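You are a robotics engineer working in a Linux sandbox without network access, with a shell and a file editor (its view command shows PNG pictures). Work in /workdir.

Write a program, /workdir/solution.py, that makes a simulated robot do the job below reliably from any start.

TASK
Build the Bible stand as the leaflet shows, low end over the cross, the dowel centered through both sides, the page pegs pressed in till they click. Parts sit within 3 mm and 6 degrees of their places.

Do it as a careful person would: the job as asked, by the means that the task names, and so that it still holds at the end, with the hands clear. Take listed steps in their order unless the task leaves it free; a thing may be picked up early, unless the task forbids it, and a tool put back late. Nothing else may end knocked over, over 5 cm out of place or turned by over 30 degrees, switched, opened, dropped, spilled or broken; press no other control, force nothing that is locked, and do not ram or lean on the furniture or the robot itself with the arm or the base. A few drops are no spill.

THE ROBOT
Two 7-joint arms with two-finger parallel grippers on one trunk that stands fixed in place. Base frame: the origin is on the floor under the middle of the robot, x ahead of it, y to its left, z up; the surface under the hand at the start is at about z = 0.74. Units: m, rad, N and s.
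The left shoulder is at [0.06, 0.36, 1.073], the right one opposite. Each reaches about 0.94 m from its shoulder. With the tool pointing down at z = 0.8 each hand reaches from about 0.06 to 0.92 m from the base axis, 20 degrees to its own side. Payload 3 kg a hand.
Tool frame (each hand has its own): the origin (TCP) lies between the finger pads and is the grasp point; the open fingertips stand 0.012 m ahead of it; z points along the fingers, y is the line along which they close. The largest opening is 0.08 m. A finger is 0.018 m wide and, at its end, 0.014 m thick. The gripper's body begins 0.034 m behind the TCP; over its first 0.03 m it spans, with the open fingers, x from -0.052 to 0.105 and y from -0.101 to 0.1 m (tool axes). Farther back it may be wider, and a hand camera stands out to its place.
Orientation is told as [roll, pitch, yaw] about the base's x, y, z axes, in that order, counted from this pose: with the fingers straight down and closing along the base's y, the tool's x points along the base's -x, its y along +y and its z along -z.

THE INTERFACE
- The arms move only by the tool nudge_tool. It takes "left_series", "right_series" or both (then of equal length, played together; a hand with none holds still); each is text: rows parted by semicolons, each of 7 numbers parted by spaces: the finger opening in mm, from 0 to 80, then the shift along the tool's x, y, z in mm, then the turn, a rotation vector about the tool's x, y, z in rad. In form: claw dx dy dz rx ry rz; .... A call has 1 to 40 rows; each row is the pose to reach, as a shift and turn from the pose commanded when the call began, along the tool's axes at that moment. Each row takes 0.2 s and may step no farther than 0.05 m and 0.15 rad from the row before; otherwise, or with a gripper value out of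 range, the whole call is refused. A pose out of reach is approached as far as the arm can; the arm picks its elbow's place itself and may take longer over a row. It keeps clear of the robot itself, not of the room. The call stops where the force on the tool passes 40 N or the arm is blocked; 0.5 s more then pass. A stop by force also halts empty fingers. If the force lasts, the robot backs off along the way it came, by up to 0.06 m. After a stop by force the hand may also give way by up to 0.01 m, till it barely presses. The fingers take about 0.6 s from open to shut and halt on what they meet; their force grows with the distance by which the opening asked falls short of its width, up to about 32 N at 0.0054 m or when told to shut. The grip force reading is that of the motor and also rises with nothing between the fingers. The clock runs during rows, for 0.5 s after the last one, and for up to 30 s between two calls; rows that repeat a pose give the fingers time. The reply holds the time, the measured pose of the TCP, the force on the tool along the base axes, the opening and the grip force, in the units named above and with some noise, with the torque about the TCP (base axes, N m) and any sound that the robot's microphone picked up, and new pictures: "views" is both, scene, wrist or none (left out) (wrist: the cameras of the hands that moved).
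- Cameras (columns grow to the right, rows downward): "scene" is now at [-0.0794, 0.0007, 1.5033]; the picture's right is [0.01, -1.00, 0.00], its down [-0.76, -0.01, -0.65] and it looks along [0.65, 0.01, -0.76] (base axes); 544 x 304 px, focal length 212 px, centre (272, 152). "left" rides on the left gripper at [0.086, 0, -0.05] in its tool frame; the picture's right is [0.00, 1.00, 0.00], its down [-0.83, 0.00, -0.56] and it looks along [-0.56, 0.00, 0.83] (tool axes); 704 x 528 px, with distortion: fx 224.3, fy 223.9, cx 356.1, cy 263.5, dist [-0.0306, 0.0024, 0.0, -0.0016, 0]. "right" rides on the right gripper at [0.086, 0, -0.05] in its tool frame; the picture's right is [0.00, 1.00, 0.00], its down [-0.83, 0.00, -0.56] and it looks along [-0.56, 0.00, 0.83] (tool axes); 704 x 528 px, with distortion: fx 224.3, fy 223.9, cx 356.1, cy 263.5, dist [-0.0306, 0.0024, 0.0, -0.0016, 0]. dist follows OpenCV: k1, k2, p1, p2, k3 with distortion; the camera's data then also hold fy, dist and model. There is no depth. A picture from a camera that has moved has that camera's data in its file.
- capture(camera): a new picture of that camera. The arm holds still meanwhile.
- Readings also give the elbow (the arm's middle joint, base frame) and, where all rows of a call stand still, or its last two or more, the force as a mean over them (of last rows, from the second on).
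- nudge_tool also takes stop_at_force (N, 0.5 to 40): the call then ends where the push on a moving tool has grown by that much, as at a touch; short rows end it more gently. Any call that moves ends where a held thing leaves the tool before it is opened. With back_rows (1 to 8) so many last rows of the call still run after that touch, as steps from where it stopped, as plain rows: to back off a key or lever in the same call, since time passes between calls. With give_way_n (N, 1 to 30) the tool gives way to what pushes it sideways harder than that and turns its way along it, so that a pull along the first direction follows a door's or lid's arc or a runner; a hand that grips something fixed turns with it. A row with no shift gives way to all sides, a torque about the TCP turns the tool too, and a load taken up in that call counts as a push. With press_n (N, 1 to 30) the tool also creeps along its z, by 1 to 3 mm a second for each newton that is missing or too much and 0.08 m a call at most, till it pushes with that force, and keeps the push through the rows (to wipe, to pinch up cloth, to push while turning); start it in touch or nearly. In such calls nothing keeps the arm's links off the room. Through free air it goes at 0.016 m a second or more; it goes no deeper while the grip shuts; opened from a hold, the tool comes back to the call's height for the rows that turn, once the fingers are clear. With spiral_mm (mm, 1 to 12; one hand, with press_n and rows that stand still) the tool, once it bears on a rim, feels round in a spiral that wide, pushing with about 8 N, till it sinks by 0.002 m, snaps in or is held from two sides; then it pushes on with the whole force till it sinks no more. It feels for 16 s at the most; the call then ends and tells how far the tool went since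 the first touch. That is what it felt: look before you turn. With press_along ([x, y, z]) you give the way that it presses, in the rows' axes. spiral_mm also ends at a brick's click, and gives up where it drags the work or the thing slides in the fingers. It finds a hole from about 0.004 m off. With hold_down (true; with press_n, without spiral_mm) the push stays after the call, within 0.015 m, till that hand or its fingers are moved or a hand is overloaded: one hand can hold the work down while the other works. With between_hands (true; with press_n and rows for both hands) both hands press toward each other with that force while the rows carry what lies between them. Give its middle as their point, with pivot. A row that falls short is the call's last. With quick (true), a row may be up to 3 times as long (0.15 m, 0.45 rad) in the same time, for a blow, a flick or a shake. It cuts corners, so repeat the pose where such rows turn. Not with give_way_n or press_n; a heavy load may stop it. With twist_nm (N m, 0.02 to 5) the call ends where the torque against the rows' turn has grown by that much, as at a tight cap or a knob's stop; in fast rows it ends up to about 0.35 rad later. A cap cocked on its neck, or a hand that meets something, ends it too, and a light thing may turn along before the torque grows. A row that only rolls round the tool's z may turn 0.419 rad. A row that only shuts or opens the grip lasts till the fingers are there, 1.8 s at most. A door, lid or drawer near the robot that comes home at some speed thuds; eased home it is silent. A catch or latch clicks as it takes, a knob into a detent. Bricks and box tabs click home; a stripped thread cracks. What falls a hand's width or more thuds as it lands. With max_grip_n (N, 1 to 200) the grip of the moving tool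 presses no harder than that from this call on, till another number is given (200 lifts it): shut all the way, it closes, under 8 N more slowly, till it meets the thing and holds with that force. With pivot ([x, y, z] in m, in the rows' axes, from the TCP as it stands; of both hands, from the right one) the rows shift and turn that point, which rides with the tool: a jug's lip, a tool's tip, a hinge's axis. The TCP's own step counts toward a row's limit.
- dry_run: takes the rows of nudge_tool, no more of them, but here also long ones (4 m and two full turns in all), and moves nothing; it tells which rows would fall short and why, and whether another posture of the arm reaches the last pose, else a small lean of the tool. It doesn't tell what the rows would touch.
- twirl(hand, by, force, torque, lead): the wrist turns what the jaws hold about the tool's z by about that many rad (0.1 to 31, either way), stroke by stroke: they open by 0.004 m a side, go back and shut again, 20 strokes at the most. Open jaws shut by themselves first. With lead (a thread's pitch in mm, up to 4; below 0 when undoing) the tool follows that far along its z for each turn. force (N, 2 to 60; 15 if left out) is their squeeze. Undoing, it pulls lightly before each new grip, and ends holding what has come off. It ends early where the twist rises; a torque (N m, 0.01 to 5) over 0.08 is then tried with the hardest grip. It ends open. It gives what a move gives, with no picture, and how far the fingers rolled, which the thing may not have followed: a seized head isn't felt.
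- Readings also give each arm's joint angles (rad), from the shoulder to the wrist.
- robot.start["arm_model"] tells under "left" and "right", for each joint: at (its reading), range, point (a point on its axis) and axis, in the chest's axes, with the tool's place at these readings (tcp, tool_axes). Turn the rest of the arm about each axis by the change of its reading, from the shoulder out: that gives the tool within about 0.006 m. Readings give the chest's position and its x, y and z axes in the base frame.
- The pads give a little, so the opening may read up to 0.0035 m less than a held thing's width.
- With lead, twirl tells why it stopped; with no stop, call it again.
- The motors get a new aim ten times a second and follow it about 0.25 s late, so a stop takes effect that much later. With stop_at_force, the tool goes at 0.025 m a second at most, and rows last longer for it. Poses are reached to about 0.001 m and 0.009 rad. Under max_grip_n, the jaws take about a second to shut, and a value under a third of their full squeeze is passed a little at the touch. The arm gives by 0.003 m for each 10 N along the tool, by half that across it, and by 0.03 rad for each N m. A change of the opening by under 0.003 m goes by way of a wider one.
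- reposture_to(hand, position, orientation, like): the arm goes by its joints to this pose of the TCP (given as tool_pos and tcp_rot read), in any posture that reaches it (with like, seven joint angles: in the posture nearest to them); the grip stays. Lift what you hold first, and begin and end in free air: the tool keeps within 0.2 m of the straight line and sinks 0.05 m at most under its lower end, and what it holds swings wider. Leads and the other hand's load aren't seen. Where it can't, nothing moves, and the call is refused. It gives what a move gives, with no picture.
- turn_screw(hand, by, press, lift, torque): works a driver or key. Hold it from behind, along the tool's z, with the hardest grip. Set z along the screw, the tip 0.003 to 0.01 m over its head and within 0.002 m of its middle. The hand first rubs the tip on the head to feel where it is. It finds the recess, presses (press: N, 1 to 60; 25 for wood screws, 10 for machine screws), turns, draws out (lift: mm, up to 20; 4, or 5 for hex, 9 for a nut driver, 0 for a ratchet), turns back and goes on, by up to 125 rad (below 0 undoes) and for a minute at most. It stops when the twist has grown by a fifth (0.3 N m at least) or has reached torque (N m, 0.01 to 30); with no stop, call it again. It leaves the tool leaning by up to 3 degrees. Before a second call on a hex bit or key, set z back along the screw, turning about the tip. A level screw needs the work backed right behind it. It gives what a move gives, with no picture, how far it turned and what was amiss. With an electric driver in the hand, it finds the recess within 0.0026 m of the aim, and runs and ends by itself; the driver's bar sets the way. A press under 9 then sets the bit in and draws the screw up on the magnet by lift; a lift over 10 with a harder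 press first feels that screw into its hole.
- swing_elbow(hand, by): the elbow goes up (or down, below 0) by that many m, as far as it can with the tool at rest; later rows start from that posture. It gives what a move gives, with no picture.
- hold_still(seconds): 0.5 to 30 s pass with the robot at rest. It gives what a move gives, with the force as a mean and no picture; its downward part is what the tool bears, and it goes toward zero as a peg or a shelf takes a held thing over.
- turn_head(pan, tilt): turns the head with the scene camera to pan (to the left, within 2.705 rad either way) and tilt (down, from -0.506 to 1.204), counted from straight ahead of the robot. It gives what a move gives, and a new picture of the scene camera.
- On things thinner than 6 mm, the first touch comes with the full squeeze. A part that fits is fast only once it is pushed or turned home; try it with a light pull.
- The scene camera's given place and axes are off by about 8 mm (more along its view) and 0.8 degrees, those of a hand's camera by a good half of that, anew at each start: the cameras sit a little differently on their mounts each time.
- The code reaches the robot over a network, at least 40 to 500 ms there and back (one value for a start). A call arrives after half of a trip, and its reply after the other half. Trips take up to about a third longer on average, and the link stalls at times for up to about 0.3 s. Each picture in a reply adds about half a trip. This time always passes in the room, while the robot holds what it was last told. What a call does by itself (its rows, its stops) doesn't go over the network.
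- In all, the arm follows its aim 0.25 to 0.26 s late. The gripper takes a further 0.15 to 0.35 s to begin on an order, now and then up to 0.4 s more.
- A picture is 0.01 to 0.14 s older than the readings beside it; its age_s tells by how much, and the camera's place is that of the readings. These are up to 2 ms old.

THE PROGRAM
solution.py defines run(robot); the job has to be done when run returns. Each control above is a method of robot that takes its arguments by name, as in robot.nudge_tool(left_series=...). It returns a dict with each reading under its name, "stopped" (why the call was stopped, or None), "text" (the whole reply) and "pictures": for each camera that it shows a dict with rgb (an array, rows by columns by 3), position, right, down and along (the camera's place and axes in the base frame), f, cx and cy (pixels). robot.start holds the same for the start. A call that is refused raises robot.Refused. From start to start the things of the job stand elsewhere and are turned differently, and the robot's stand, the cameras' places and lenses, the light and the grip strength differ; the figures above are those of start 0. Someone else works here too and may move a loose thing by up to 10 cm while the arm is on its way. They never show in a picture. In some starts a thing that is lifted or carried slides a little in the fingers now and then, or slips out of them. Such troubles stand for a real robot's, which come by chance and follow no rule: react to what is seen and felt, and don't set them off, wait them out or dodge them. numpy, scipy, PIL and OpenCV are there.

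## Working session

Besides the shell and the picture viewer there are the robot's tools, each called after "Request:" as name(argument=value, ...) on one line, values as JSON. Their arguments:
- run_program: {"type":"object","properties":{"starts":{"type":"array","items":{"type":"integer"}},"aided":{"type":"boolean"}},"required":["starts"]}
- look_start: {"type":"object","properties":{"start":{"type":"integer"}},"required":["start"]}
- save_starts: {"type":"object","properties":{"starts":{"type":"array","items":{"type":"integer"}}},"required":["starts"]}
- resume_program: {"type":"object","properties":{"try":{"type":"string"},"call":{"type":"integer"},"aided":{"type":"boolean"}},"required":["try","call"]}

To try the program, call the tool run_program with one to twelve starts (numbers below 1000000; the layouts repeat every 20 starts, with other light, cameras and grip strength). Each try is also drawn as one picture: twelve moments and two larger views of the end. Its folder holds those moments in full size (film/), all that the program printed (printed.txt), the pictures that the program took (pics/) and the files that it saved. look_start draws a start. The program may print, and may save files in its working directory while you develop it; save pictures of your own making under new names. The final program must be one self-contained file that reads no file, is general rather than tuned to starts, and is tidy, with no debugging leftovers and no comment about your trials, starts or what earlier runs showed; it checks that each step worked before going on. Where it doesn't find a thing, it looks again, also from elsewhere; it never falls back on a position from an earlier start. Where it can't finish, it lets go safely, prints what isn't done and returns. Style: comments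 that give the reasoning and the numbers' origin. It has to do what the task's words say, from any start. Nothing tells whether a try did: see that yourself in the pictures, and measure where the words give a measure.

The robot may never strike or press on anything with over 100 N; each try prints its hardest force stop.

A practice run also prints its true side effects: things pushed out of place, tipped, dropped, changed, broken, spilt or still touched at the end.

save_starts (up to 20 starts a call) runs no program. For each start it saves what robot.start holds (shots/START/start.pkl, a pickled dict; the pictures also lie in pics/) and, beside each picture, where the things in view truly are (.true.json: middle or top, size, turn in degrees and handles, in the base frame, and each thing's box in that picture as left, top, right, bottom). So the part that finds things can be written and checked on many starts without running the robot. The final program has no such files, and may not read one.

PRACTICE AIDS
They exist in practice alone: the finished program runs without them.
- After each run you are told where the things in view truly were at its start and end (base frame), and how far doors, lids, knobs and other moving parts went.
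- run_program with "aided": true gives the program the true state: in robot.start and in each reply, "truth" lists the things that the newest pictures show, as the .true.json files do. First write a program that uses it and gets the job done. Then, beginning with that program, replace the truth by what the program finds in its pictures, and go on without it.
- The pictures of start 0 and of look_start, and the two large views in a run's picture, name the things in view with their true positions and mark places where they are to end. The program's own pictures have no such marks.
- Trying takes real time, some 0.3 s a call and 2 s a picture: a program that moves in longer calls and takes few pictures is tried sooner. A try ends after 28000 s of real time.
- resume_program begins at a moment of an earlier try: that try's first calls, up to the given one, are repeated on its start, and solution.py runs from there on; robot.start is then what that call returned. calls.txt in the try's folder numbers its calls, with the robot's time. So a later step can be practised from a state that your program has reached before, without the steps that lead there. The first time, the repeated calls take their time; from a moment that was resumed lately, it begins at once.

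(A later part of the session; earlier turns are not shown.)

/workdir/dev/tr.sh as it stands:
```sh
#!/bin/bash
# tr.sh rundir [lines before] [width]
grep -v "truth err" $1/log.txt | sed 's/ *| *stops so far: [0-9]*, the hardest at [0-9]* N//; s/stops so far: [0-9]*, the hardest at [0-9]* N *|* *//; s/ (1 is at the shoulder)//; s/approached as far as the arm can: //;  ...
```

Request:
run_program(starts=[8,14,22,26,30,39,41,43,44,47,49,51], aided=true)

```text
start 8: the program ran to its end; ended at 870 s after 459 calls; force stops 0; side effects: none; picture: runs/024_start8/film.png
truly, at the start (base frame, m): stand plinth middle [0.565, -0.057, 0.751], turned -99.0 degrees; sloped stand side middle [0.542, -0.221, 0.815], turned -107.0 degrees; sloped stand side middle [0.531, -0.257, 0.815], turned -107.0 degrees; notched rail middle [0.542, 0.086, 0.76], turned 0.0 degrees; notched rail middle [0.513, 0.228, 0.755], turned 176.0 degrees; notched rail middle [0.542, 0.154, 0.76], turned 0.0 degrees; book ledge middle [0.542, 0.188, 0.772], turned 0.0 degrees; long dowel middle [0.404, -0.018, 0.757], turned -91.0 degrees; page peg middle [0.396, -0.262, 0.757], turned 90.0 degrees; page peg middle [0.642, -0.336, 0.757], turned 149.0 degrees; rail holder middle [0.542, 0.137, 0.746], turned 0.0 degrees; side holder middle [0.536, -0.239, 0.748], turned -17.0 degrees; orange highlighter barrel middle [0.515, -0.483, 0.783], turned -78.0 degrees; purple highlighter barrel middle [0.573, -0.483, 0.783], turned -84.0 degrees; green highlighter barrel middle [0.457, -0.483, 0.783], turned -99.0 degrees; blue highlighter barrel middle [0.631, -0.483, 0.783], turned -87.0 degrees
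truly, at the end (base frame, m): stand plinth middle [0.565, -0.055, 0.751], turned -98.0 degrees; sloped stand side middle [0.575, 0.009, 0.818], turned -98.0 degrees; sloped stand side middle [0.556, -0.119, 0.818], turned -99.0 degrees; notched rail middle [0.548, -0.052, 0.815], turned -99.0 degrees; notched rail middle [0.622, -0.063, 0.861], turned 81.0 degrees; notched rail middle [0.585, -0.057, 0.838], turned 82.0 degrees; book ledge middle [0.508, -0.046, 0.803], turned -98.0 degrees; long dowel middle [0.601, -0.06, 0.795], turned -99.0 degrees; page peg middle [0.502, -0.086, 0.838], turned 89.0 degrees; page peg middle [0.514, -0.007, 0.838], turned 145.0 degrees; green highlighter barrel middle [0.457, -0.483, 0.783], turned -99.0 degrees; orange highlighter barrel middle [0.515, -0.483, 0.783], turned -78.0 degrees; blue ink cartridge middle [0.462, -0.595, 0.782], turned -90.0 degrees; purple highlighter barrel middle [0.573, -0.483, 0.783], turned -84.0 degrees; purple ink cartridge middle [0.462, -0.637, 0.782], turned -90.0 degrees; blue highlighter barrel middle [0.631, -0.483, 0.783], turned -87.0 degrees
truly, parts that move: light switch rocker turns from -7 (shut) to 7 (open) degrees: 7 at the start, 7 to 7 on the way, 7 at the end
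#459 The stand is built.
#459 GOOD 0.5 0.6 0.7 0.9 1.0 0.9 0.6 1.1 1.2 t=870 wall 1219 cpu 111 pics 122

start 14: the program ran to its end; ended at 936 s after 418 calls; force stops 0; side effects: none; picture: runs/024_start14/film.png
truly, at the start (base frame, m): stand plinth middle [0.527, 0.035, 0.751], turned -88.0 degrees; sloped stand side middle [0.493, -0.167, 0.815], turned -98.0 degrees; sloped stand side middle [0.488, -0.205, 0.815], turned -98.0 degrees; notched rail middle [0.474, 0.204, 0.76], turned 2.0 degrees; notched rail middle [0.472, 0.238, 0.76], turned 2.0 degrees; notched rail middle [0.471, 0.272, 0.76], turned 2.0 degrees; book ledge middle [0.469, 0.306, 0.772], turned 2.0 degrees; long dowel middle [0.386, 0.062, 0.757], turned -102.0 degrees; page peg middle [0.518, -0.111, 0.757], turned 176.0 degrees; blue highlighter barrel middle [0.581, -0.383, 0.783], turned -87.0 degrees; purple highlighter barrel middle [0.523, -0.383, 0.783], turned -84.0 degrees; side holder middle [0.49, -0.186, 0.748], turned -8.0 degrees; orange highlighter barrel middle [0.465, -0.383, 0.783], turned -78.0 degrees; bible stand leaflet middle [0.739, -0.007, 0.873], turned -90.0 degrees; green highlighter barrel middle [0.407, -0.383, 0.783], turned -99.0 degrees; rail holder middle [0.471, 0.255, 0.746], turned 2.0 degrees
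truly, at the end (base frame, m): stand plinth middle [0.527, 0.035, 0.751], turned -88.0 degrees; sloped stand side middle [0.525, 0.1, 0.818], turned -88.0 degrees; sloped stand side middle [0.53, -0.03, 0.818], turned -88.0 degrees; notched rail middle [0.474, 0.204, 0.76], turned 2.0 degrees; notched rail middle [0.472, 0.238, 0.76], turned 2.0 degrees; notched rail middle [0.471, 0.272, 0.76], turned 2.0 degrees; book ledge middle [0.469, 0.306, 0.772], turned 2.0 degrees; long dowel middle [0.566, -0.01, 0.794], turned -88.0 degrees; page peg middle [0.518, -0.111, 0.757], turned 176.0 degrees; page peg middle [0.323, -0.049, 0.746], turned -103.0 degrees; green highlighter barrel middle [0.407, -0.383, 0.783], turned -99.0 degrees; blue ink cartridge middle [0.412, -0.495, 0.782], turned -90.0 degrees; orange highlighter barrel middle [0.465, -0.383, 0.783], turned -78.0 degrees; purple ink cartridge middle [0.412, -0.537, 0.782], turned -90.0 degrees; purple highlighter barrel middle [0.523, -0.383, 0.783], turned -84.0 degrees; orange ink cartridge middle [0.412, -0.579, 0.782], turned -90.0 degrees
#158 At the dowel: there is no room to move the dowel.
#192 SURVEY ERROR 39.4
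#197 At the dowel: the dowel is not where it was.
#229 SURVEY ERROR 41.5
#234 At the dowel: the dowel is not where it was.
#265 SURVEY ERROR 42.0
#270 At the dowel: the dowel is not where it was.
#302 SURVEY ERROR 33.6
#307 At the dowel: the dowel is not where it was.
#339 SURVEY ERROR 41.4
#344 At the dowel: the dowel is not where it was.
#375 SURVEY ERROR 33.7
#380 At the dowel: the dowel is not where it was.
#412 SURVEY ERROR 38.0
#417 At the dowel: the dowel is not where it was.
#418 Not done: dowel, low rail, middle rail, top rail, ledge, right peg, left peg.
#418 BAD 0.7 0.3 46.6 181.8 199.1 223.9 275.2 139.1 206.5 t=936 wall 1287 cpu 220 pics 159

start 22: the program ran to its end; ended at 777 s after 434 calls; force stops 0; side effects: none; picture: runs/024_start22/film.png
truly, at the start (base frame, m): stand plinth middle [0.505, -0.033, 0.751], turned -89.0 degrees; sloped stand side middle [0.551, -0.23, 0.815], turned -117.0 degrees; sloped stand side middle [0.533, -0.264, 0.815], turned -117.0 degrees; notched rail middle [0.523, 0.147, 0.76], turned -1.0 degrees; notched rail middle [0.524, 0.181, 0.76], turned -1.0 degrees; notched rail middle [0.524, 0.215, 0.76], turned -1.0 degrees; book ledge middle [0.525, 0.249, 0.772], turned -1.0 degrees; long dowel middle [0.383, 0.098, 0.757], turned -90.0 degrees; page peg middle [0.355, -0.16, 0.757], turned 89.0 degrees; page peg middle [0.331, 0.036, 0.757], turned 85.0 degrees; rail holder middle [0.524, 0.198, 0.746], turned -1.0 degrees; side holder middle [0.542, -0.247, 0.748], turned -27.0 degrees; purple highlighter barrel middle [0.523, -0.433, 0.783], turned -84.0 degrees; dowel rest middle [0.383, 0.04, 0.748], turned -90.0 degrees; blue highlighter barrel middle [0.581, -0.433, 0.783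], turned -87.0 degrees; orange highlighter barrel middle [0.465, -0.433, 0.783], turned -78.0 degrees
truly, at the end (base frame, m): stand plinth middle [0.505, -0.033, 0.751], turned -89.0 degrees; sloped stand side middle [0.504, 0.032, 0.818], turned -89.0 degrees; sloped stand side middle [0.506, -0.098, 0.818], turned -89.0 degrees; notched rail middle [0.487, -0.033, 0.815], turned -89.0 degrees; notched rail middle [0.525, -0.032, 0.838], turned -89.0 degrees; notched rail middle [0.563, -0.032, 0.861], turned -89.0 degrees; book ledge middle [0.447, -0.034, 0.803], turned -89.0 degrees; long dowel middle [0.541, -0.031, 0.795], turned -89.0 degrees; page peg middle [0.446, 0.006, 0.838], turned 100.0 degrees; page peg middle [0.448, -0.074, 0.838], turned 86.0 degrees; green highlighter barrel middle [0.407, -0.433, 0.783], turned -99.0 degrees; orange highlighter barrel middle [0.465, -0.433, 0.783], turned -78.0 degrees; blue ink cartridge middle [0.412, -0.545, 0.782], turned -90.0 degrees; purple highlighter barrel middle [0.523, -0.433, 0.783], turned -84.0 degrees; purple ink cartridge middle [0.412, -0.587, 0.782], turned -90.0 degrees; blue highlighter barrel middle [0.581, -0.433, 0.783], turned -87.0 degrees
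truly, parts that move: light switch rocker turns from -7 (shut) to 7 (open) degrees: 7 at the start, 7 to 7 on the way, 7 at the end
#434 The stand is built.
#434 GOOD 0.1 0.1 1.5 0.3 0.8 0.6 0.2 1.1 1.1 t=776 wall 1153 cpu 107 pics 122

start 26: the program ran to its end; ended at 1230 s after 571 calls; force stops 0; side effects: none; picture: runs/024_start26/film.png
truly, at the start (base frame, m): stand plinth middle [0.527, -0.063, 0.751], turned -83.0 degrees; sloped stand side middle [0.57, -0.267, 0.815], turned -86.0 degrees; sloped stand side middle [0.572, -0.305, 0.815], turned -86.0 degrees; notched rail middle [0.51, 0.099, 0.76], turned -7.0 degrees; notched rail middle [0.514, 0.132, 0.76], turned -7.0 degrees; notched rail middle [0.518, 0.166, 0.76], turned -7.0 degrees; book ledge middle [0.522, 0.2, 0.772], turned -7.0 degrees; long dowel middle [0.357, -0.1, 0.757], turned -78.0 degrees; page peg middle [0.371, 0.104, 0.757], turned -106.0 degrees; page peg middle [0.599, -0.21, 0.757], turned 151.0 degrees; rail holder middle [0.516, 0.149, 0.746], turned -7.0 degrees; dowel rest middle [0.369, -0.156, 0.748], turned -78.0 degrees; side holder middle [0.571, -0.286, 0.748], turned 4.0 degrees; bible stand leaflet middle [0.739, -0.014, 0.873], turned -89.0 degrees; orange highlighter barrel middle [0.465, -0.483, 0.783], turned -78.0 degrees; green highlighter barrel middle [0.407, -0.483, 0.783], turned -99.0 degrees
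truly, at the end (base frame, m): stand plinth middle [0.525, -0.046, 0.751], turned -80.0 degrees; sloped stand side middle [0.514, 0.018, 0.818], turned -80.0 degrees; sloped stand side middle [0.538, -0.11, 0.818], turned -80.0 degrees; notched rail middle [0.508, -0.049, 0.815], turned -79.0 degrees; notched rail middle [0.545, -0.042, 0.838], turned -79.0 degrees; notched rail middle [0.582, -0.035, 0.861], turned 101.0 degrees; book ledge middle [0.469, -0.056, 0.803], turned -79.0 degrees; long dowel middle [0.561, -0.04, 0.795], turned -79.0 degrees; page peg middle [0.476, -0.096, 0.838], turned -100.0 degrees; page peg middle [0.461, -0.017, 0.838], turned 110.0 degrees; green highlighter barrel middle [0.407, -0.483, 0.783], turned -99.0 degrees; orange highlighter barrel middle [0.465, -0.483, 0.783], turned -78.0 degrees; purple highlighter barrel middle [0.523, -0.483, 0.783], turned -84.0 degrees; blue ink cartridge middle [0.412, -0.595, 0.782], turned -90.0 degrees; blue highlighter barrel middle [0.581, -0.483, 0.783], turned -87.0 degrees; purple ink cartridge middle [0.412, -0.637, 0.782], turned -90.0 degrees
truly, parts that move: light switch rocker turns from -7 (shut) to 7 (open) degrees: 7 at the start, 7 to 7 on the way, 7 at the end; door lever turns from 0 (shut) to 40 (open) degrees: -0 at the start, -0 to -0 on the way, -0 at the end
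#386 At the right peg: the peg slipped out of the fingers.
#462 hand_over
#462 At the left peg: the peg cannot be set in as it is held.
#464 put_down
#571 The stand is built.
#571 GOOD 0.5 1.5 0.8 0.8 0.7 1.0 1.1 1.5 1.1 t=1230 wall 1639 cpu 176 pics 169

start 30: the program ran to its end; ended at 998 s after 443 calls; force stops 0; side effects: none; picture: runs/024_start30/film.png
truly, at the start (base frame, m): stand plinth middle [0.633, -0.007, 0.751], turned -87.0 degrees; sloped stand side middle [0.617, -0.209, 0.815], turned -74.0 degrees; sloped stand side middle [0.628, -0.245, 0.815], turned -74.0 degrees; notched rail middle [0.614, 0.137, 0.76], turned 6.0 degrees; notched rail middle [0.611, 0.17, 0.76], turned 6.0 degrees; notched rail middle [0.607, 0.204, 0.76], turned 6.0 degrees; book ledge middle [0.604, 0.238, 0.772], turned 6.0 degrees; long dowel middle [0.483, -0.037, 0.757], turned -94.0 degrees; page peg middle [0.558, -0.135, 0.757], turned -136.0 degrees; page peg middle [0.667, -0.135, 0.757], turned -98.0 degrees; rail holder middle [0.609, 0.187, 0.746], turned 6.0 degrees; dowel rest middle [0.48, -0.095, 0.748], turned -94.0 degrees; side holder middle [0.622, -0.227, 0.748], turned 16.0 degrees; green highlighter barrel middle [0.507, -0.433, 0.783], turned -99.0 degrees; orange highlighter barrel middle [0.565, -0.433, 0.783], turned -78.0 degrees; purple highlighter barrel middle [0.623, -0.433, 0.783], turned -84.0 degrees
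truly, at the end (base frame, m): stand plinth middle [0.633, -0.007, 0.751], turned -88.0 degrees; sloped stand side middle [0.631, 0.057, 0.818], turned -88.0 degrees; sloped stand side middle [0.637, -0.072, 0.818], turned -88.0 degrees; notched rail middle [0.614, 0.137, 0.76], turned 6.0 degrees; notched rail middle [0.611, 0.17, 0.76], turned 6.0 degrees; notched rail middle [0.607, 0.204, 0.76], turned 6.0 degrees; book ledge middle [0.604, 0.238, 0.772], turned 6.0 degrees; long dowel middle [0.672, -0.051, 0.794], turned -88.0 degrees; page peg middle [0.558, -0.135, 0.757], turned -136.0 degrees; page peg middle [0.667, -0.135, 0.757], turned -98.0 degrees; green highlighter barrel middle [0.507, -0.433, 0.783], turned -99.0 degrees; blue ink cartridge middle [0.512, -0.545, 0.782], turned -90.0 degrees; orange highlighter barrel middle [0.565, -0.433, 0.783], turned -78.0 degrees; purple ink cartridge middle [0.512, -0.587, 0.782], turned -90.0 degrees; purple highlighter barrel middle [0.623, -0.433, 0.783], turned -84.0 degrees; orange ink cartridge middle [0.512, -0.629, 0.782], turned -90.0 degrees
truly, parts that move: light switch rocker turns from -7 (shut) to 7 (open) degrees: 7 at the start, 7 to 7 on the way, 7 at the end
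#169 At the dowel: there is no room to move the dowel.
#209 At the dowel: there is no room to move the dowel.
#247 At the dowel: there is no room to move the dowel.
#285 At the dowel: there is no room to move the dowel.
#324 At the dowel: there is no room to move the dowel.
#363 At the dowel: there is no room to move the dowel.
#401 At the dowel: there is no room to move the dowel.
#440 At the dowel: there is no room to move the dowel.
#443 Not done: dowel, low rail, middle rail, top rail, ledge, right peg, left peg.
#443 BAD 1.4 0.9 45.8 154.9 167.3 189.6 251.3 118.4 184.2 t=998 wall 1327 cpu 225 pics 168

start 39: the program ran to its end; ended at 987 s after 514 calls; force stops 0; side effects: none; picture: runs/024_start39/film.png
truly, at the start (base frame, m): stand plinth middle [0.585, 0.08, 0.751], turned -90.0 degrees; sloped stand side middle [0.582, -0.099, 0.815], turned -98.0 degrees; sloped stand side middle [0.577, -0.137, 0.815], turned -98.0 degrees; notched rail middle [0.542, 0.235, 0.76], turned -2.0 degrees; notched rail middle [0.543, 0.269, 0.76], turned -2.0 degrees; notched rail middle [0.544, 0.303, 0.76], turned -2.0 degrees; book ledge middle [0.545, 0.337, 0.772], turned -2.0 degrees; long dowel middle [0.407, 0.058, 0.757], turned -83.0 degrees; page peg middle [0.637, -0.048, 0.757], turned 54.0 degrees; page peg middle [0.417, 0.262, 0.757], turned 8.0 degrees; side holder middle [0.58, -0.118, 0.748], turned -8.0 degrees; orange highlighter barrel middle [0.515, -0.333, 0.783], turned -78.0 degrees; purple highlighter barrel middle [0.573, -0.333, 0.783], turned -84.0 degrees; green highlighter barrel middle [0.457, -0.333, 0.783], turned -99.0 degrees; dowel rest middle [0.415, 0.001, 0.748], turned -83.0 degrees; blue highlighter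 barrel middle [0.631, -0.333, 0.783], turned -87.0 degrees
truly, at the end (base frame, m): stand plinth middle [0.586, 0.083, 0.751], turned -89.0 degrees; sloped stand side middle [0.584, 0.149, 0.818], turned -89.0 degrees; sloped stand side middle [0.587, 0.019, 0.818], turned -89.0 degrees; notched rail middle [0.568, 0.083, 0.815], turned -89.0 degrees; notched rail middle [0.606, 0.084, 0.838], turned -89.0 degrees; notched rail middle [0.644, 0.085, 0.861], turned -89.0 degrees; book ledge middle [0.527, 0.082, 0.803], turned -89.0 degrees; long dowel middle [0.622, 0.084, 0.795], turned -89.0 degrees; page peg middle [0.528, 0.042, 0.838], turned -11.0 degrees; page peg middle [0.527, 0.122, 0.838], turned 13.0 degrees; blue ink cartridge middle [0.462, -0.445, 0.782], turned -90.0 degrees; purple ink cartridge middle [0.462, -0.487, 0.782], turned -90.0 degrees; green highlighter barrel middle [0.457, -0.333, 0.783], turned -99.0 degrees; orange ink cartridge middle [0.462, -0.529, 0.782], turned -90.0 degrees; orange highlighter barrel middle [0.515, -0.333, 0.783], turned -78.0 degrees; green ink cartridge middle [0.462, -0.571, 0.782], turned -90.0 degrees
truly, parts that move: light switch rocker turns from -7 (shut) to 7 (open) degrees: 7 at the start, 7 to 7 on the way, 7 at the end
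#375 At the right peg: the fingers do not get to the peg.
#514 The stand is built.
#514 GOOD 1.3 1.0 0.6 0.4 0.7 1.1 1.0 1.3 1.1 t=987 wall 1406 cpu 140 pics 145

start 41: the program ran to its end; ended at 803 s after 437 calls; force stops 0; side effects: none; picture: runs/024_start41/film.png
truly, at the start (base frame, m): stand plinth middle [0.581, 0.0, 0.751], turned -89.0 degrees; sloped stand side middle [0.545, -0.14, 0.815], turned -87.0 degrees; sloped stand side middle [0.547, -0.178, 0.815], turned -87.0 degrees; notched rail middle [0.513, 0.195, 0.76], turned -3.0 degrees; notched rail middle [0.515, 0.228, 0.76], turned -3.0 degrees; notched rail middle [0.517, 0.262, 0.76], turned -3.0 degrees; book ledge middle [0.519, 0.296, 0.772], turned -3.0 degrees; long dowel middle [0.395, 0.07, 0.757], turned -86.0 degrees; page peg middle [0.524, -0.236, 0.757], turned 67.0 degrees; page peg middle [0.416, -0.236, 0.757], turned 43.0 degrees; orange highlighter barrel middle [0.515, -0.383, 0.783], turned -78.0 degrees; side holder middle [0.546, -0.159, 0.748], turned 3.0 degrees; purple highlighter barrel middle [0.573, -0.383, 0.783], turned -84.0 degrees; green highlighter barrel middle [0.457, -0.383, 0.783], turned -99.0 degrees; light switch rocker middle [0.884, 0.1, 1.193], turned to 7.0 degrees (shut -7.0, open 7.0); blue highlighter barrel middle [0.631, -0.383, 0.783], turned -87.0 degrees
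truly, at the end (base frame, m): stand plinth middle [0.581, 0.001, 0.751], turned -88.0 degrees; sloped stand side middle [0.58, 0.066, 0.818], turned -88.0 degrees; sloped stand side middle [0.583, -0.064, 0.818], turned -88.0 degrees; notched rail middle [0.564, 0.001, 0.815], turned -88.0 degrees; notched rail middle [0.602, 0.002, 0.838], turned -88.0 degrees; notched rail middle [0.64, 0.003, 0.861], turned -89.0 degrees; book ledge middle [0.524, 0.0, 0.803], turned -88.0 degrees; long dowel middle [0.618, 0.003, 0.795], turned -88.0 degrees; page peg middle [0.525, -0.04, 0.838], turned 64.0 degrees; page peg middle [0.523, 0.04, 0.838], turned 46.0 degrees; green highlighter barrel middle [0.457, -0.383, 0.783], turned -99.0 degrees; blue ink cartridge middle [0.462, -0.495, 0.782], turned -90.0 degrees; orange highlighter barrel middle [0.515, -0.383, 0.783], turned -78.0 degrees; purple ink cartridge middle [0.462, -0.537, 0.782], turned -90.0 degrees; orange ink cartridge middle [0.462, -0.579, 0.782], turned -90.0 degrees; purple highlighter barrel middle [0.573, -0.383, 0.783], turned -84.0 degrees
truly, parts that move: light switch rocker turns from -7 (shut) to 7 (open) degrees: 7 at the start, 7 to 7 on the way, 7 at the end
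#59 At the left side: the left side does not sit.
#437 The stand is built.
#437 GOOD 0.6 0.4 1.6 1.1 1.2 1.3 1.1 1.5 1.5 t=803 wall 1232 cpu 147 pics 138

start 43: the program ran to its end; ended at 950 s after 571 calls; force stops 0; side effects: none; picture: runs/024_start43/film.png
truly, at the start (base frame, m): stand plinth middle [0.568, -0.067, 0.751], turned -86.0 degrees; sloped stand side middle [0.596, -0.233, 0.815], turned -104.0 degrees; sloped stand side middle [0.587, -0.27, 0.815], turned -104.0 degrees; notched rail middle [0.562, 0.082, 0.76], turned 2.0 degrees; notched rail middle [0.561, 0.116, 0.76], turned 2.0 degrees; notched rail middle [0.56, 0.15, 0.76], turned 2.0 degrees; book ledge middle [0.558, 0.184, 0.772], turned 2.0 degrees; long dowel middle [0.408, 0.002, 0.757], turned -97.0 degrees; page peg middle [0.478, -0.213, 0.757], turned -165.0 degrees; page peg middle [0.421, -0.295, 0.757], turned 121.0 degrees; side holder middle [0.591, -0.252, 0.748], turned -14.0 degrees; orange highlighter barrel middle [0.515, -0.483, 0.783], turned -78.0 degrees; dowel rest middle [0.401, -0.055, 0.748], turned -97.0 degrees; purple highlighter barrel middle [0.573, -0.483, 0.783], turned -84.0 degrees; green highlighter barrel middle [0.457, -0.483, 0.783], turned -99.0 degrees; rail holder middle [0.56, 0.133, 0.746], turned 2.0 degrees
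truly, at the end (base frame, m): stand plinth middle [0.568, -0.066, 0.751], turned -86.0 degrees; sloped stand side middle [0.564, -0.001, 0.818], turned -86.0 degrees; sloped stand side middle [0.573, -0.131, 0.818], turned -86.0 degrees; notched rail middle [0.55, -0.067, 0.815], turned -86.0 degrees; notched rail middle [0.626, -0.061, 0.861], turned 94.0 degrees; notched rail middle [0.588, -0.064, 0.838], turned -86.0 degrees; book ledge middle [0.511, -0.069, 0.803], turned -86.0 degrees; long dowel middle [0.604, -0.063, 0.795], turned -86.0 degrees; page peg middle [0.513, -0.109, 0.838], turned -165.0 degrees; page peg middle [0.508, -0.03, 0.838], turned 115.0 degrees; green highlighter barrel middle [0.457, -0.483, 0.783], turned -99.0 degrees; orange highlighter barrel middle [0.515, -0.483, 0.783], turned -78.0 degrees; blue ink cartridge middle [0.462, -0.595, 0.782], turned -90.0 degrees; purple highlighter barrel middle [0.573, -0.483, 0.783], turned -84.0 degrees; purple ink cartridge middle [0.462, -0.637, 0.782], turned -90.0 degrees; blue highlighter barrel middle [0.631, -0.483, 0.783], turned -87.0 degrees
truly, parts that move: light switch rocker turns from -7 (shut) to 7 (open) degrees: 7 at the start, 7 to 7 on the way, 7 at the end
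#244 At the middle rail: the rail slipped out of the fingers.
#318 hand_over
#571 The stand is built.
#571 GOOD 0.2 0.9 0.9 0.2 0.8 1.5 1.1 1.3 1.2 t=950 wall 1416 cpu 174 pics 141

start 44: the program ran to its end; ended at 1108 s after 479 calls; force stops 0; side effects: none; picture: runs/024_start44/film.png
truly, at the start (base frame, m): stand plinth middle [0.59, 0.079, 0.751], turned -87.0 degrees; sloped stand side middle [0.539, -0.125, 0.815], turned -86.0 degrees; sloped stand side middle [0.542, -0.163, 0.815], turned -86.0 degrees; notched rail middle [0.497, 0.257, 0.76], turned 1.0 degrees; notched rail middle [0.497, 0.291, 0.76], turned 1.0 degrees; notched rail middle [0.496, 0.325, 0.76], turned 1.0 degrees; book ledge middle [0.496, 0.359, 0.772], turned 1.0 degrees; long dowel middle [0.413, 0.052, 0.757], turned -86.0 degrees; page peg middle [0.525, -0.077, 0.757], turned 31.0 degrees; page peg middle [0.478, 0.074, 0.757], turned -167.0 degrees; dowel rest middle [0.417, -0.005, 0.748], turned -86.0 degrees; side holder middle [0.541, -0.144, 0.748], turned 4.0 degrees; green highlighter barrel middle [0.457, -0.333, 0.783], turned -99.0 degrees; rail holder middle [0.496, 0.308, 0.746], turned 1.0 degrees; orange highlighter barrel middle [0.515, -0.333, 0.783], turned -78.0 degrees; purple highlighter barrel middle [0.573, -0.333, 0.783], turned -84.0 degrees
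truly, at the end (base frame, m): stand plinth middle [0.59, 0.079, 0.751], turned -87.0 degrees; sloped stand side middle [0.586, 0.144, 0.818], turned -87.0 degrees; sloped stand side middle [0.594, 0.014, 0.818], turned -87.0 degrees; notched rail middle [0.497, 0.257, 0.76], turned 1.0 degrees; notched rail middle [0.497, 0.291, 0.76], turned 1.0 degrees; notched rail middle [0.496, 0.325, 0.76], turned 1.0 degrees; book ledge middle [0.496, 0.359, 0.772], turned 1.0 degrees; long dowel middle [0.628, 0.035, 0.794], turned -86.0 degrees; page peg middle [0.525, -0.077, 0.757], turned 31.0 degrees; page peg middle [0.478, 0.074, 0.757], turned -167.0 degrees; blue ink cartridge middle [0.462, -0.445, 0.782], turned -90.0 degrees; purple ink cartridge middle [0.462, -0.487, 0.782], turned -90.0 degrees; green highlighter barrel middle [0.457, -0.333, 0.783], turned -99.0 degrees; orange ink cartridge middle [0.462, -0.529, 0.782], turned -90.0 degrees; orange highlighter barrel middle [0.515, -0.333, 0.783], turned -78.0 degrees; green ink cartridge middle [0.462, -0.571, 0.782], turned -90.0 degrees
#48 At the left side: the side slipped out of the fingers.
#194 At the dowel: there is no room to move the dowel.
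#233 At the dowel: there is no room to move the dowel.
#266 SURVEY ERROR 289.4
#283 At the dowel: the fingers missed the dowel.
#321 At the dowel: there is no room to move the dowel.
#360 At the dowel: there is no room to move the dowel.
#398 At the dowel: there is no room to move the dowel.
#437 At the dowel: there is no room to move the dowel.
#476 At the dowel: there is no room to move the dowel.
#479 Not done: dowel, low rail, middle rail, top rail, ledge, right peg, left peg.
#479 BAD 0.3 0.3 46.1 201.7 223.7 251.7 287.3 105.0 104.0 t=1108 wall 1499 cpu 271 pics 182

start 47: the program ran to its end; ended at 938 s after 435 calls; force stops 0; side effects: none; picture: runs/024_start47/film.png
truly, at the start (base frame, m): stand plinth middle [0.564, -0.092, 0.751], turned -93.0 degrees; sloped stand side middle [0.444, -0.255, 0.815], turned -78.0 degrees; sloped stand side middle [0.452, -0.292, 0.815], turned -78.0 degrees; notched rail middle [0.516, 0.102, 0.76], turned -5.0 degrees; notched rail middle [0.519, 0.136, 0.76], turned -5.0 degrees; notched rail middle [0.522, 0.17, 0.76], turned -5.0 degrees; book ledge middle [0.525, 0.204, 0.772], turned -5.0 degrees; long dowel middle [0.437, -0.021, 0.757], turned -92.0 degrees; page peg middle [0.39, 0.047, 0.757], turned -94.0 degrees; page peg middle [0.558, -0.236, 0.757], turned 134.0 degrees; rail holder middle [0.521, 0.153, 0.746], turned -5.0 degrees; side holder middle [0.448, -0.274, 0.748], turned 12.0 degrees; bible stand leaflet middle [0.762, -0.142, 0.873], turned -90.0 degrees; orange highlighter barrel middle [0.515, -0.483, 0.783], turned -78.0 degrees; dowel rest middle [0.435, -0.078, 0.748], turned -92.0 degrees; purple highlighter barrel middle [0.573, -0.483, 0.783], turned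 -84.0 degrees
truly, at the end (base frame, m): stand plinth middle [0.564, -0.092, 0.751], turned -93.0 degrees; sloped stand side middle [0.567, -0.027, 0.818], turned -92.0 degrees; sloped stand side middle [0.561, -0.157, 0.818], turned -93.0 degrees; notched rail middle [0.516, 0.102, 0.76], turned -5.0 degrees; notched rail middle [0.519, 0.136, 0.76], turned -5.0 degrees; notched rail middle [0.522, 0.17, 0.76], turned -5.0 degrees; book ledge middle [0.525, 0.204, 0.772], turned -5.0 degrees; long dowel middle [0.597, -0.139, 0.794], turned -93.0 degrees; page peg middle [0.39, 0.047, 0.757], turned -94.0 degrees; page peg middle [0.558, -0.236, 0.757], turned 134.0 degrees; green highlighter barrel middle [0.457, -0.483, 0.783], turned -99.0 degrees; orange highlighter barrel middle [0.515, -0.483, 0.783], turned -78.0 degrees; blue ink cartridge middle [0.462, -0.595, 0.782], turned -90.0 degrees; purple highlighter barrel middle [0.573, -0.483, 0.783], turned -84.0 degrees; side holder middle [0.448, -0.273, 0.748], turned 12.0 degrees; purple ink cartridge middle [0.462, -0.637, 0.782], turned -90.0 degrees
#160 At the dowel: there is no room to move the dowel.
#201 At the dowel: there is no room to move the dowel.
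#239 At the dowel: there is no room to move the dowel.
#277 At the dowel: there is no room to move the dowel.
#316 At the dowel: there is no room to move the dowel.
#355 At the dowel: there is no room to move the dowel.
#393 At the dowel: there is no room to move the dowel.
#432 At the dowel: there is no room to move the dowel.
#435 Not done: dowel, low rail, middle rail, top rail, ledge, right peg, left peg.
#435 BAD 0.1 0.1 45.5 203.0 220.5 244.9 295.6 143.8 172.0 t=938 wall 1329 cpu 231 pics 172

start 49: the program ran to its end; ended at 828 s after 445 calls; force stops 0; side effects: none; picture: runs/024_start49/film.png
truly, at the start (base frame, m): stand plinth middle [0.516, -0.009, 0.751], turned -94.0 degrees; sloped stand side middle [0.497, -0.168, 0.815], turned -95.0 degrees; sloped stand side middle [0.493, -0.206, 0.815], turned -95.0 degrees; notched rail middle [0.536, 0.203, 0.76], turned -5.0 degrees; notched rail middle [0.539, 0.237, 0.76], turned -5.0 degrees; notched rail middle [0.542, 0.271, 0.76], turned -5.0 degrees; book ledge middle [0.545, 0.305, 0.772], turned -5.0 degrees; long dowel middle [0.387, 0.072, 0.757], turned -90.0 degrees; page peg middle [0.558, 0.149, 0.757], turned 50.0 degrees; rail holder middle [0.54, 0.254, 0.746], turned -5.0 degrees; bible stand leaflet middle [0.716, -0.074, 0.873], turned -89.0 degrees; side holder middle [0.495, -0.187, 0.748], turned -5.0 degrees; blue highlighter barrel middle [0.581, -0.383, 0.783], turned -87.0 degrees; purple highlighter barrel middle [0.523, -0.383, 0.783], turned -84.0 degrees; light switch rocker middle [0.833, 0.1, 1.193], turned to 7.0 degrees (shut -7.0, open 7.0); orange highlighter barrel middle [0.465, -0.383, 0.783], turned -78.0 degrees
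truly, at the end (base frame, m): stand plinth middle [0.516, -0.008, 0.751], turned -93.0 degrees; sloped stand side middle [0.52, 0.057, 0.818], turned -93.0 degrees; sloped stand side middle [0.512, -0.073, 0.818], turned -93.0 degrees; notched rail middle [0.498, -0.007, 0.815], turned -93.0 degrees; notched rail middle [0.536, -0.009, 0.838], turned -93.0 degrees; notched rail middle [0.574, -0.012, 0.861], turned -93.0 degrees; book ledge middle [0.458, -0.005, 0.803], turned -93.0 degrees; long dowel middle [0.552, -0.01, 0.795], turned -93.0 degrees; page peg middle [0.456, -0.045, 0.838], turned 110.0 degrees; page peg middle [0.46, 0.035, 0.838], turned -126.0 degrees; green highlighter barrel middle [0.407, -0.383, 0.783], turned -99.0 degrees; blue ink cartridge middle [0.412, -0.495, 0.782], turned -90.0 degrees; orange highlighter barrel middle [0.465, -0.383, 0.783], turned -78.0 degrees; purple ink cartridge middle [0.412, -0.537, 0.782], turned -90.0 degrees; purple highlighter barrel middle [0.523, -0.383, 0.783], turned -84.0 degrees; orange ink cartridge middle [0.412, -0.579, 0.782], turned -90.0 degrees
truly, parts that move: light switch rocker turns from -7 (shut) to 7 (open) degrees: 7 at the start, 7 to 7 on the way, 7 at the end
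#445 The stand is built.
#445 GOOD 0.3 0.3 0.5 0.2 0.4 0.9 0.4 1.1 1.2 t=828 wall 1173 cpu 103 pics 124

start 51: the program ran to its end; ended at 1095 s after 634 calls; force stops 0; side effects: none; picture: runs/024_start51/film.png
truly, at the start (base frame, m): stand plinth middle [0.62, -0.106, 0.751], turned -82.0 degrees; sloped stand side middle [0.625, -0.269, 0.815], turned -79.0 degrees; sloped stand side middle [0.632, -0.306, 0.815], turned -79.0 degrees; notched rail middle [0.608, 0.106, 0.76], turned -2.0 degrees; notched rail middle [0.609, 0.14, 0.76], turned -2.0 degrees; notched rail middle [0.61, 0.174, 0.76], turned -2.0 degrees; book ledge middle [0.612, 0.208, 0.772], turned -2.0 degrees; long dowel middle [0.479, -0.051, 0.757], turned -100.0 degrees; page peg middle [0.432, 0.104, 0.757], turned 43.0 degrees; page peg middle [0.5, -0.266, 0.757], turned -129.0 degrees; dowel rest middle [0.469, -0.107, 0.748], turned -100.0 degrees; side holder middle [0.628, -0.288, 0.748], turned 11.0 degrees; rail holder middle [0.61, 0.157, 0.746], turned -2.0 degrees; green highlighter barrel middle [0.507, -0.483, 0.783], turned -99.0 degrees; orange highlighter barrel middle [0.565, -0.483, 0.783], turned -78.0 degrees; purple highlighter barrel middle [0.623, -0.483, 0.783], turned -84.0 degrees
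truly, at the end (base frame, m): stand plinth middle [0.62, -0.105, 0.751], turned -82.0 degrees; sloped stand side middle [0.611, -0.041, 0.818], turned -82.0 degrees; sloped stand side middle [0.63, -0.17, 0.818], turned -82.0 degrees; notched rail middle [0.603, -0.108, 0.815], turned -82.0 degrees; notched rail middle [0.64, -0.103, 0.838], turned -82.0 degrees; notched rail middle [0.678, -0.097, 0.861], turned 98.0 degrees; book ledge middle [0.563, -0.114, 0.803], turned -82.0 degrees; long dowel middle [0.656, -0.1, 0.795], turned -82.0 degrees; page peg middle [0.569, -0.154, 0.838], turned 47.0 degrees; page peg middle [0.558, -0.075, 0.838], turned 127.0 degrees; green highlighter barrel middle [0.507, -0.483, 0.783], turned -99.0 degrees; orange highlighter barrel middle [0.565, -0.483, 0.783], turned -78.0 degrees; blue ink cartridge middle [0.512, -0.595, 0.782], turned -90.0 degrees; purple highlighter barrel middle [0.623, -0.483, 0.783], turned -84.0 degrees; purple ink cartridge middle [0.512, -0.637, 0.782], turned -90.0 degrees; orange ink cartridge middle [0.512, -0.679, 0.782], turned -90.0 degrees
truly, parts that move: light switch rocker turns from -7 (shut) to 7 (open) degrees: 7 at the start, 7 to 7 on the way, 7 at the end
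#348 At the right peg: the peg slipped out of the fingers.
#421 hand_over
#421 At the left peg: the peg cannot be set in as it is held.
#421 put_down
#634 The stand is built.
#634 GOOD 0.5 0.9 0.7 0.9 1.0 0.9 0.8 1.6 2.0 t=1095 wall 1655 cpu 184 pics 154
```

```bash
cd /workdir; for s in 14 30 44 47; do echo "--- $s"; dev/tr.sh runs/024_start$s 9 220 | head -24; done
```

```text
--- 14
    slide #140 right asked [-2.65 59.94  0.  ] went [-2.4 60.  -0.8] stop False F [ 0.1  -0.09 -0.11] w 8.7
  locate #145 plinth+2 v[39, 40, 41] sup 0.75/0.75 x [-0.26  0.15 -0.  ] [ 0.    0.   -0.01] at [527.55  34.34 762.  ] [0.   0.   2.46]
  locate #145 dowel+0 v[39, 40, 41] sup 0.79/0.72/0.71/0.48/0.79/0.47 x [ 0.18  0.29 -0.27] [-0.05 -0.5  -0.14] seat [ -0.57   0.37 -92.5 ] [ 0.22 -0.57  0.07]
    slide #146 right asked [-2.07 46.45  0.  ] went [-2.7 46.   0. ] stop False F [0.38 0.38 0.16] w 8.7
  locate #151 plinth+2 v[42, 43, 44] sup 0.76/0.76 x [-0.05  0.04 -0.  ] [-0.    0.   -0.09] at [527.5   34.38 762.  ] [0.   0.   2.37]
  locate #151 dowel+0 v[42, 43, 44] sup 0.87/0.86/0.87/0.48/0.87/0.87 x [ 0.02 -0.19 -0.02] [0.03 0.04 0.06] seat [ -0.64   0.15 -46.43] [ 0.14 -0.56  0.05]
    fingers #152 right 19 w 18.6 F [-0.03  0.2  -0.16] q [ 0.45  0.5   0.02  2.27 -0.07  0.15 -1.08]
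  locate #158 plinth+2 v[45, 46, 47] sup 0.76/0.75 x [-0.06  0.02 -0.  ] [-0.    0.    0.02] at [527.44  34.39 762.  ] [0.   0.   2.39]
  locate #158 dowel+0 v[45, 46, 47] sup 0.75/0.75 x [-0.37  0.11  0.19] [-0.98  7.95  0.  ] seat [  1.57   0.53 -46.35] [-0.85  7.39 -0.01]
>>> At the dowel: there is no room to move the dowel.
== survey  (call 161, t=312) wall 531 cpu 50
      #177 t=338.6 rep left | l[-0.17 -0.67 -0.01  2.62 -0.01  1.19 -0.17] | r[-0.09 -0.67 -0.07  2.61 -0.05  1.19 -0.13]
  review [('plinth', '0.83', True), ('side', '0.65', True), ('side', '0.65', True)]
  find_all v48-61 15s missing {}
>>> SURVEY ERROR 39.4
== dowel  (call 192, t=364) wall 611 cpu 74
  locate #197 plinth+2 v[62, 63] sup 0.70/0.69 x [-0.12  0.01 -0.  ] [ 0.   -0.    0.08] at [527.59  34.39 762.  ] [ 0.   -0.    2.37]
  locate #197 dowel+0 v[62, 63] FAILED ['0.24']
>>> At the dowel: the dowel is not where it was.
== survey  (call 198, t=402) wall 637 cpu 75
      #229 t=453.1 rep right | l[-0.03 -0.66 -0.12  2.61 -0.09  1.19 -0.1 ] | r[-0.16 -0.67 -0.01  2.62 -0.01  1.19 -0.17]
  review [('plinth', '0.81', True), ('side', '0.66', True), ('side', '0.65', True)]
  find_all v64-77 14s missing {}
>>> SURVEY ERROR 41.5
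--- 30
    slide #151 right asked [-2.29 59.96  0.  ] went [-1.7 59.9 -0.2] stop False F [0.09 0.06 0.04] w 8.6
  locate #156 plinth+2 v[41, 42, 43] sup 0.76/0.76 x [ 0.34  0.02 -0.  ] [-0.   -0.    0.29] at [633.32  -7.71 762.  ] [-0.    0.    2.67]
  locate #156 dowel+0 v[41, 42, 43] sup 0.84/0.84/0.84/0.52/0.55/0.52 x [ 1.48  0.14 -0.76] [-0.02  0.12 -0.01] seat [ -0.58  -0.16 -93.94] [ 0.27 -0.02  0.32]
    slide #157 right asked [-2.11 47.9   0.  ] went [-1.4 47.6 -0.1] stop False F [-0.05  0.25 -0.3 ] w 8.6
  locate #162 plinth+2 v[44, 45, 46] sup 0.73/0.73 x [ 0.21  0.08 -0.  ] [ 0.   -0.   -0.06] at [633.52  -7.62 762.  ] [-0.    0.    2.61]
  locate #162 dowel+0 v[44, 45, 46] sup 0.83/0.83/0.61/0.43/0.84/0.83 x [-0.14  0.33  0.33] [-0.03 -0.09  0.1 ] seat [ -0.55  -0.25 -45.66] [ 0.34 -0.12  0.36]
    fingers #163 right 19 w 18.4 F [-0.05 -0.02  0.06] q [ 0.36  0.65 -0.    1.96  0.12  0.31 -1.37]
  locate #169 plinth+2 v[47, 48, 49] sup 0.76/0.76 x [-0.17  0.09 -0.  ] [ 0. -0.  0.] at [633.35  -7.54 762.  ] [-0.    0.    2.61]
  locate #169 dowel+0 v[47, 48, 49] sup 0.80/0.80 x [0.01 0.28 0.61] [-1.63  6.15 -0.  ] seat [  1.56   0.43 -45.18] [-1.26  6.04  0.28]
>>> At the dowel: there is no room to move the dowel.
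      #171 t=336.3 rep left | l[-0.17 -0.67 -0.01  2.62 -0.01  1.19 -0.17] | r[ 0.36  0.57 -0.01  2.    0.11  0.34 -1.37]
== survey  (call 173, t=343) wall 549 cpu 50
      #204 t=397.7 rep right | l[-0.01 -0.67 -0.14  2.62 -0.1   1.19 -0.09] | r[-0.17 -0.67 -0.01  2.62 -0.01  1.19 -0.17]
  review [('plinth', '0.76', True), ('side', '0.64', True), ('side', '0.64', True)]
  find_all v50-63 14s missing {}
== dowel  (call 204, t=398) wall 637 cpu 73
  locate #209 plinth+2 v[64, 65, 66] sup 0.71/0.71 x [-0.07 -0.32 -0.  ] [-0.   -0.    0.09] at [633.19  -7.64 762.  ] [-0.   -0.    2.51]
  locate #209 dowel+0 v[64, 65, 66] sup 0.85/0.85 x [-0.13  0.29  0.09] [ 0.26  0.01 -0.  ] seat [  1.91   0.32 -44.61] [-179.14    6.64   12.76]
>>> At the dowel: there is no room to move the dowel.
== survey  (call 212, t=436) wall 663 cpu 74
  review [('plinth', '0.75', True), ('side', '0.65', True), ('side', '0.65', True)]
  find_all v67-80 15s missing {}
== dowel  (call 242, t=489) wall 768 cpu 98
  locate #247 plinth+2 v[81, 82, 83] sup 0.72/0.72 x [-0.22 -0.52 -0.  ] [-0.    0.   -0.03] at [633.09  -7.68 762.  ] [-0.  -0.   2.5]
--- 44
  pick 0.2s total 6 left side tcp [ 547.49 -124.46  835.4 ] ypr [  4.03 -31.1    0.04] held at [ 8.   0.  76.4] cost 2.5 open 18 crowd 0.0
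  locate #36 side+0 v[15] sup 0.75/0.75 x [ 1.25  0.22 -0.2 ] [ 0.01  0.02 -0.07] seat [ -60.31 -264.9    -3.22] [ 0.05 -0.09  0.72]
    slide #37 left asked [  3.29   0.45 -62.22] went [  5.6   0.4 -63.7] stop False F [-0.14 -0.4  -0.09] w 18.2
  locate #38 side+0 v[15, 16] sup 0.74/0.74 x [-1.43 -0.29 -0.3 ] [-0.03 -0.07  0.08] seat [ -61.69 -265.14   -3.52] [ 0.02 -0.15  0.8 ]
    settle #43 calls=5 miss [-0.01  0.33 -0.08] [-0.17  4.74  4.11]
    slide #44 left asked [ 15.49   0.78 -25.6 ] went [ 14.7   1.7 -25.6] stop False F [ 0.33 -0.18  0.11] w 18.2
    settle #46 calls=2 miss [ 0.31  0.22 -0.2 ] [-0.17  4.74  4.11]
    fingers #47 left 0 w 8.6 F [-0.2   0.02  0.22] q [ 0.56  0.69  0.29  1.8  -1.18  0.62  1.8 ]
      #48 t=116.6 nud stopped in row 8 (left hand): the held thing left the tool
>>> At the left side: the side slipped out of the fingers.
--
    slide #176 right asked [-3.76 59.88  0.  ] went [-4.1 59.7  0. ] stop False F [ 0.01  0.21 -0.07] w 9.1
  locate #181 plinth+2 v[55, 56, 57] sup 0.76/0.76 x [ 0.09  0.09 -0.  ] [-0.   -0.   -0.01] at [590.1   78.74 762.  ] [ 0.  -0.   3.4]
  locate #181 dowel+0 v[55, 56, 57] sup 0.77/0.77/0.72/0.49/0.66/0.42 x [-1.   -0.32  0.86] [ 0.03 -0.7  -0.04] seat [ -0.47  -0.23 -91.46] [-0.26 -0.56  0.  ]
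    slide #182 right asked [-2.85 45.38  0.  ] went [-3.6 44.5  0.3] stop False F [-0.45 -0.19  0.01] w 9.1
  locate #187 plinth+2 v[58, 59, 60] sup 0.76/0.76 x [ 0.05 -0.15  0.  ] [-0.   -0.   -0.03] at [590.16  78.59 762.  ] [ 0.   -0.    3.37]
  locate #187 dowel+0 v[58, 59, 60] sup 0.81/0.81/0.80/0.45/0.73/0.63 x [-0.23 -0.41  0.53] [ 0.04 -0.61 -0.03] seat [ -1.29   0.1  -46.2 ] [-0.37 -1.19 -0.04]
    fingers #188 right 19 w 18.7 F [ 0.   -0.05 -0.13] q [ 0.47  0.65  0.03  1.98  0.01  0.28 -1.17]
  locate #194 plinth+2 v[61, 62, 63] sup 0.75/0.76 x [-0.35 -0.07  0.  ] [-0.    0.   -0.04] at [589.81  78.5  762.  ] [ 0.   -0.    3.33]
  locate #194 dowel+0 v[61, 62, 63] sup 0.82/0.82 x [0.18 0.48 0.15] [-1.63  7.27 -0.  ] seat [  1.38   0.71 -45.98] [-2.06  6.08 -0.11]
>>> At the dowel: there is no room to move the dowel.
== survey  (call 197, t=422) wall 638 cpu 78
      #228 t=476.2 rep right | l[ 0.01 -0.67 -0.15  2.62 -0.1   1.19 -0.07] | r[-0.16 -0.66 -0.01  2.61 -0.01  1.2  -0.16]
  review [('plinth', '0.79', True), ('side', '0.71', True), ('side', '0.68', True)]
--- 47
    slide #142 right asked [ 2.86 59.93  0.  ] went [ 2.6 59.4  0. ] stop False F [ 0.15  0.1  -0.29] w 8.6
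  locate #147 plinth+2 v[45, 46, 47] sup 0.72/0.72 x [-0.26  0.09 -0.  ] [-0.    0.   -0.02] at [563.39 -92.21 762.  ] [-0.    0.   -2.57]
  locate #147 dowel+0 v[45, 46, 47] sup 0.80/0.81/0.80/0.57/0.62/0.48 x [ 0.45 -0.14  0.51] [ 0.02 -0.06  0.05] seat [ -0.19  -0.21 -91.75] [ 0.06  0.27 -0.03]
    slide #148 right asked [ 2.22 45.7   0.  ] went [ 2.2 45.1 -0.2] stop False F [ 0.11 -0.06  0.09] w 8.6
  locate #153 plinth+2 v[48, 49, 50] sup 0.71/0.71 x [-0.05 -0.01 -0.  ] [-0.  0. -0.] at [563.34 -92.21 762.  ] [-0.    0.   -2.58]
  locate #153 dowel+0 v[48, 49, 50] sup 0.82/0.82/0.82/0.68/0.82/0.82 x [-0.5   0.18  0.36] [-0.02 -0.51  0.03] seat [ -0.49  -0.1  -45.93] [ 0.02 -0.26 -0.01]
    fingers #154 right 19 w 18.6 F [-0.04  0.03 -0.17] q [ 0.34  0.46 -0.04  2.34  0.34  0.12 -1.57]
  locate #160 plinth+2 v[51, 52, 53] sup 0.70/0.70 x [ 0.31 -0.09 -0.  ] [-0.    0.    0.04] at [563.64 -92.32 762.  ] [-0.    0.   -2.53]
  locate #160 dowel+0 v[51, 52, 53] sup 0.77/0.78 x [0.07 0.43 0.92] [-1.59  6.21 -0.  ] seat [  1.59   1.18 -44.97] [-1.59  5.95 -0.09]
>>> At the dowel: there is no room to move the dowel.
      #162 t=297.2 swi left | left hand out of reach, row 1 | l[-0.47 -0.69  0.26  2.61  0.17  1.21 -0.33] | r[ 0.37  0.37 -0.08  2.38  0.31  0.17 -1.54]
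      #163 t=298.6 rep left | l[-0.17 -0.66 -0.01  2.62 -0.    1.19 -0.17] | r[ 0.37  0.37 -0.08  2.38  0.31  0.17 -1.54]
== survey  (call 165, t=305) wall 523 cpu 50
      #196 t=356.7 rep right | l[-0.01 -0.67 -0.14  2.61 -0.1   1.2  -0.09] | r[-0.17 -0.67 -0.01  2.62 -0.01  1.19 -0.17]
  review [('plinth', '0.77', True), ('side', '0.68', True), ('side', '0.64', True)]
  find_all v54-67 16s missing {}
== dowel  (call 196, t=357) wall 611 cpu 75
  locate #201 plinth+2 v[68, 69, 70] sup 0.74/0.74 x [-0.2  -0.35  0.  ] [-0.   -0.   -0.01] at [563.72 -92.31 762.  ] [-0.   -0.   -2.62]
  locate #201 dowel+0 v[68, 69, 70] sup 0.84/0.84 x [-0.29  0.3   1.61] [ 0.73  1.38 -0.  ] seat [  2.45   0.35 -43.38] [-179.02    7.67   12.07]
>>> At the dowel: there is no room to move the dowel.
== survey  (call 204, t=396) wall 639 cpu 76
  review [('plinth', '0.76', True), ('side', '0.70', True), ('side', '0.69', True)]
  find_all v71-84 15s missing {}
== dowel  (call 234, t=447) wall 756 cpu 101
```

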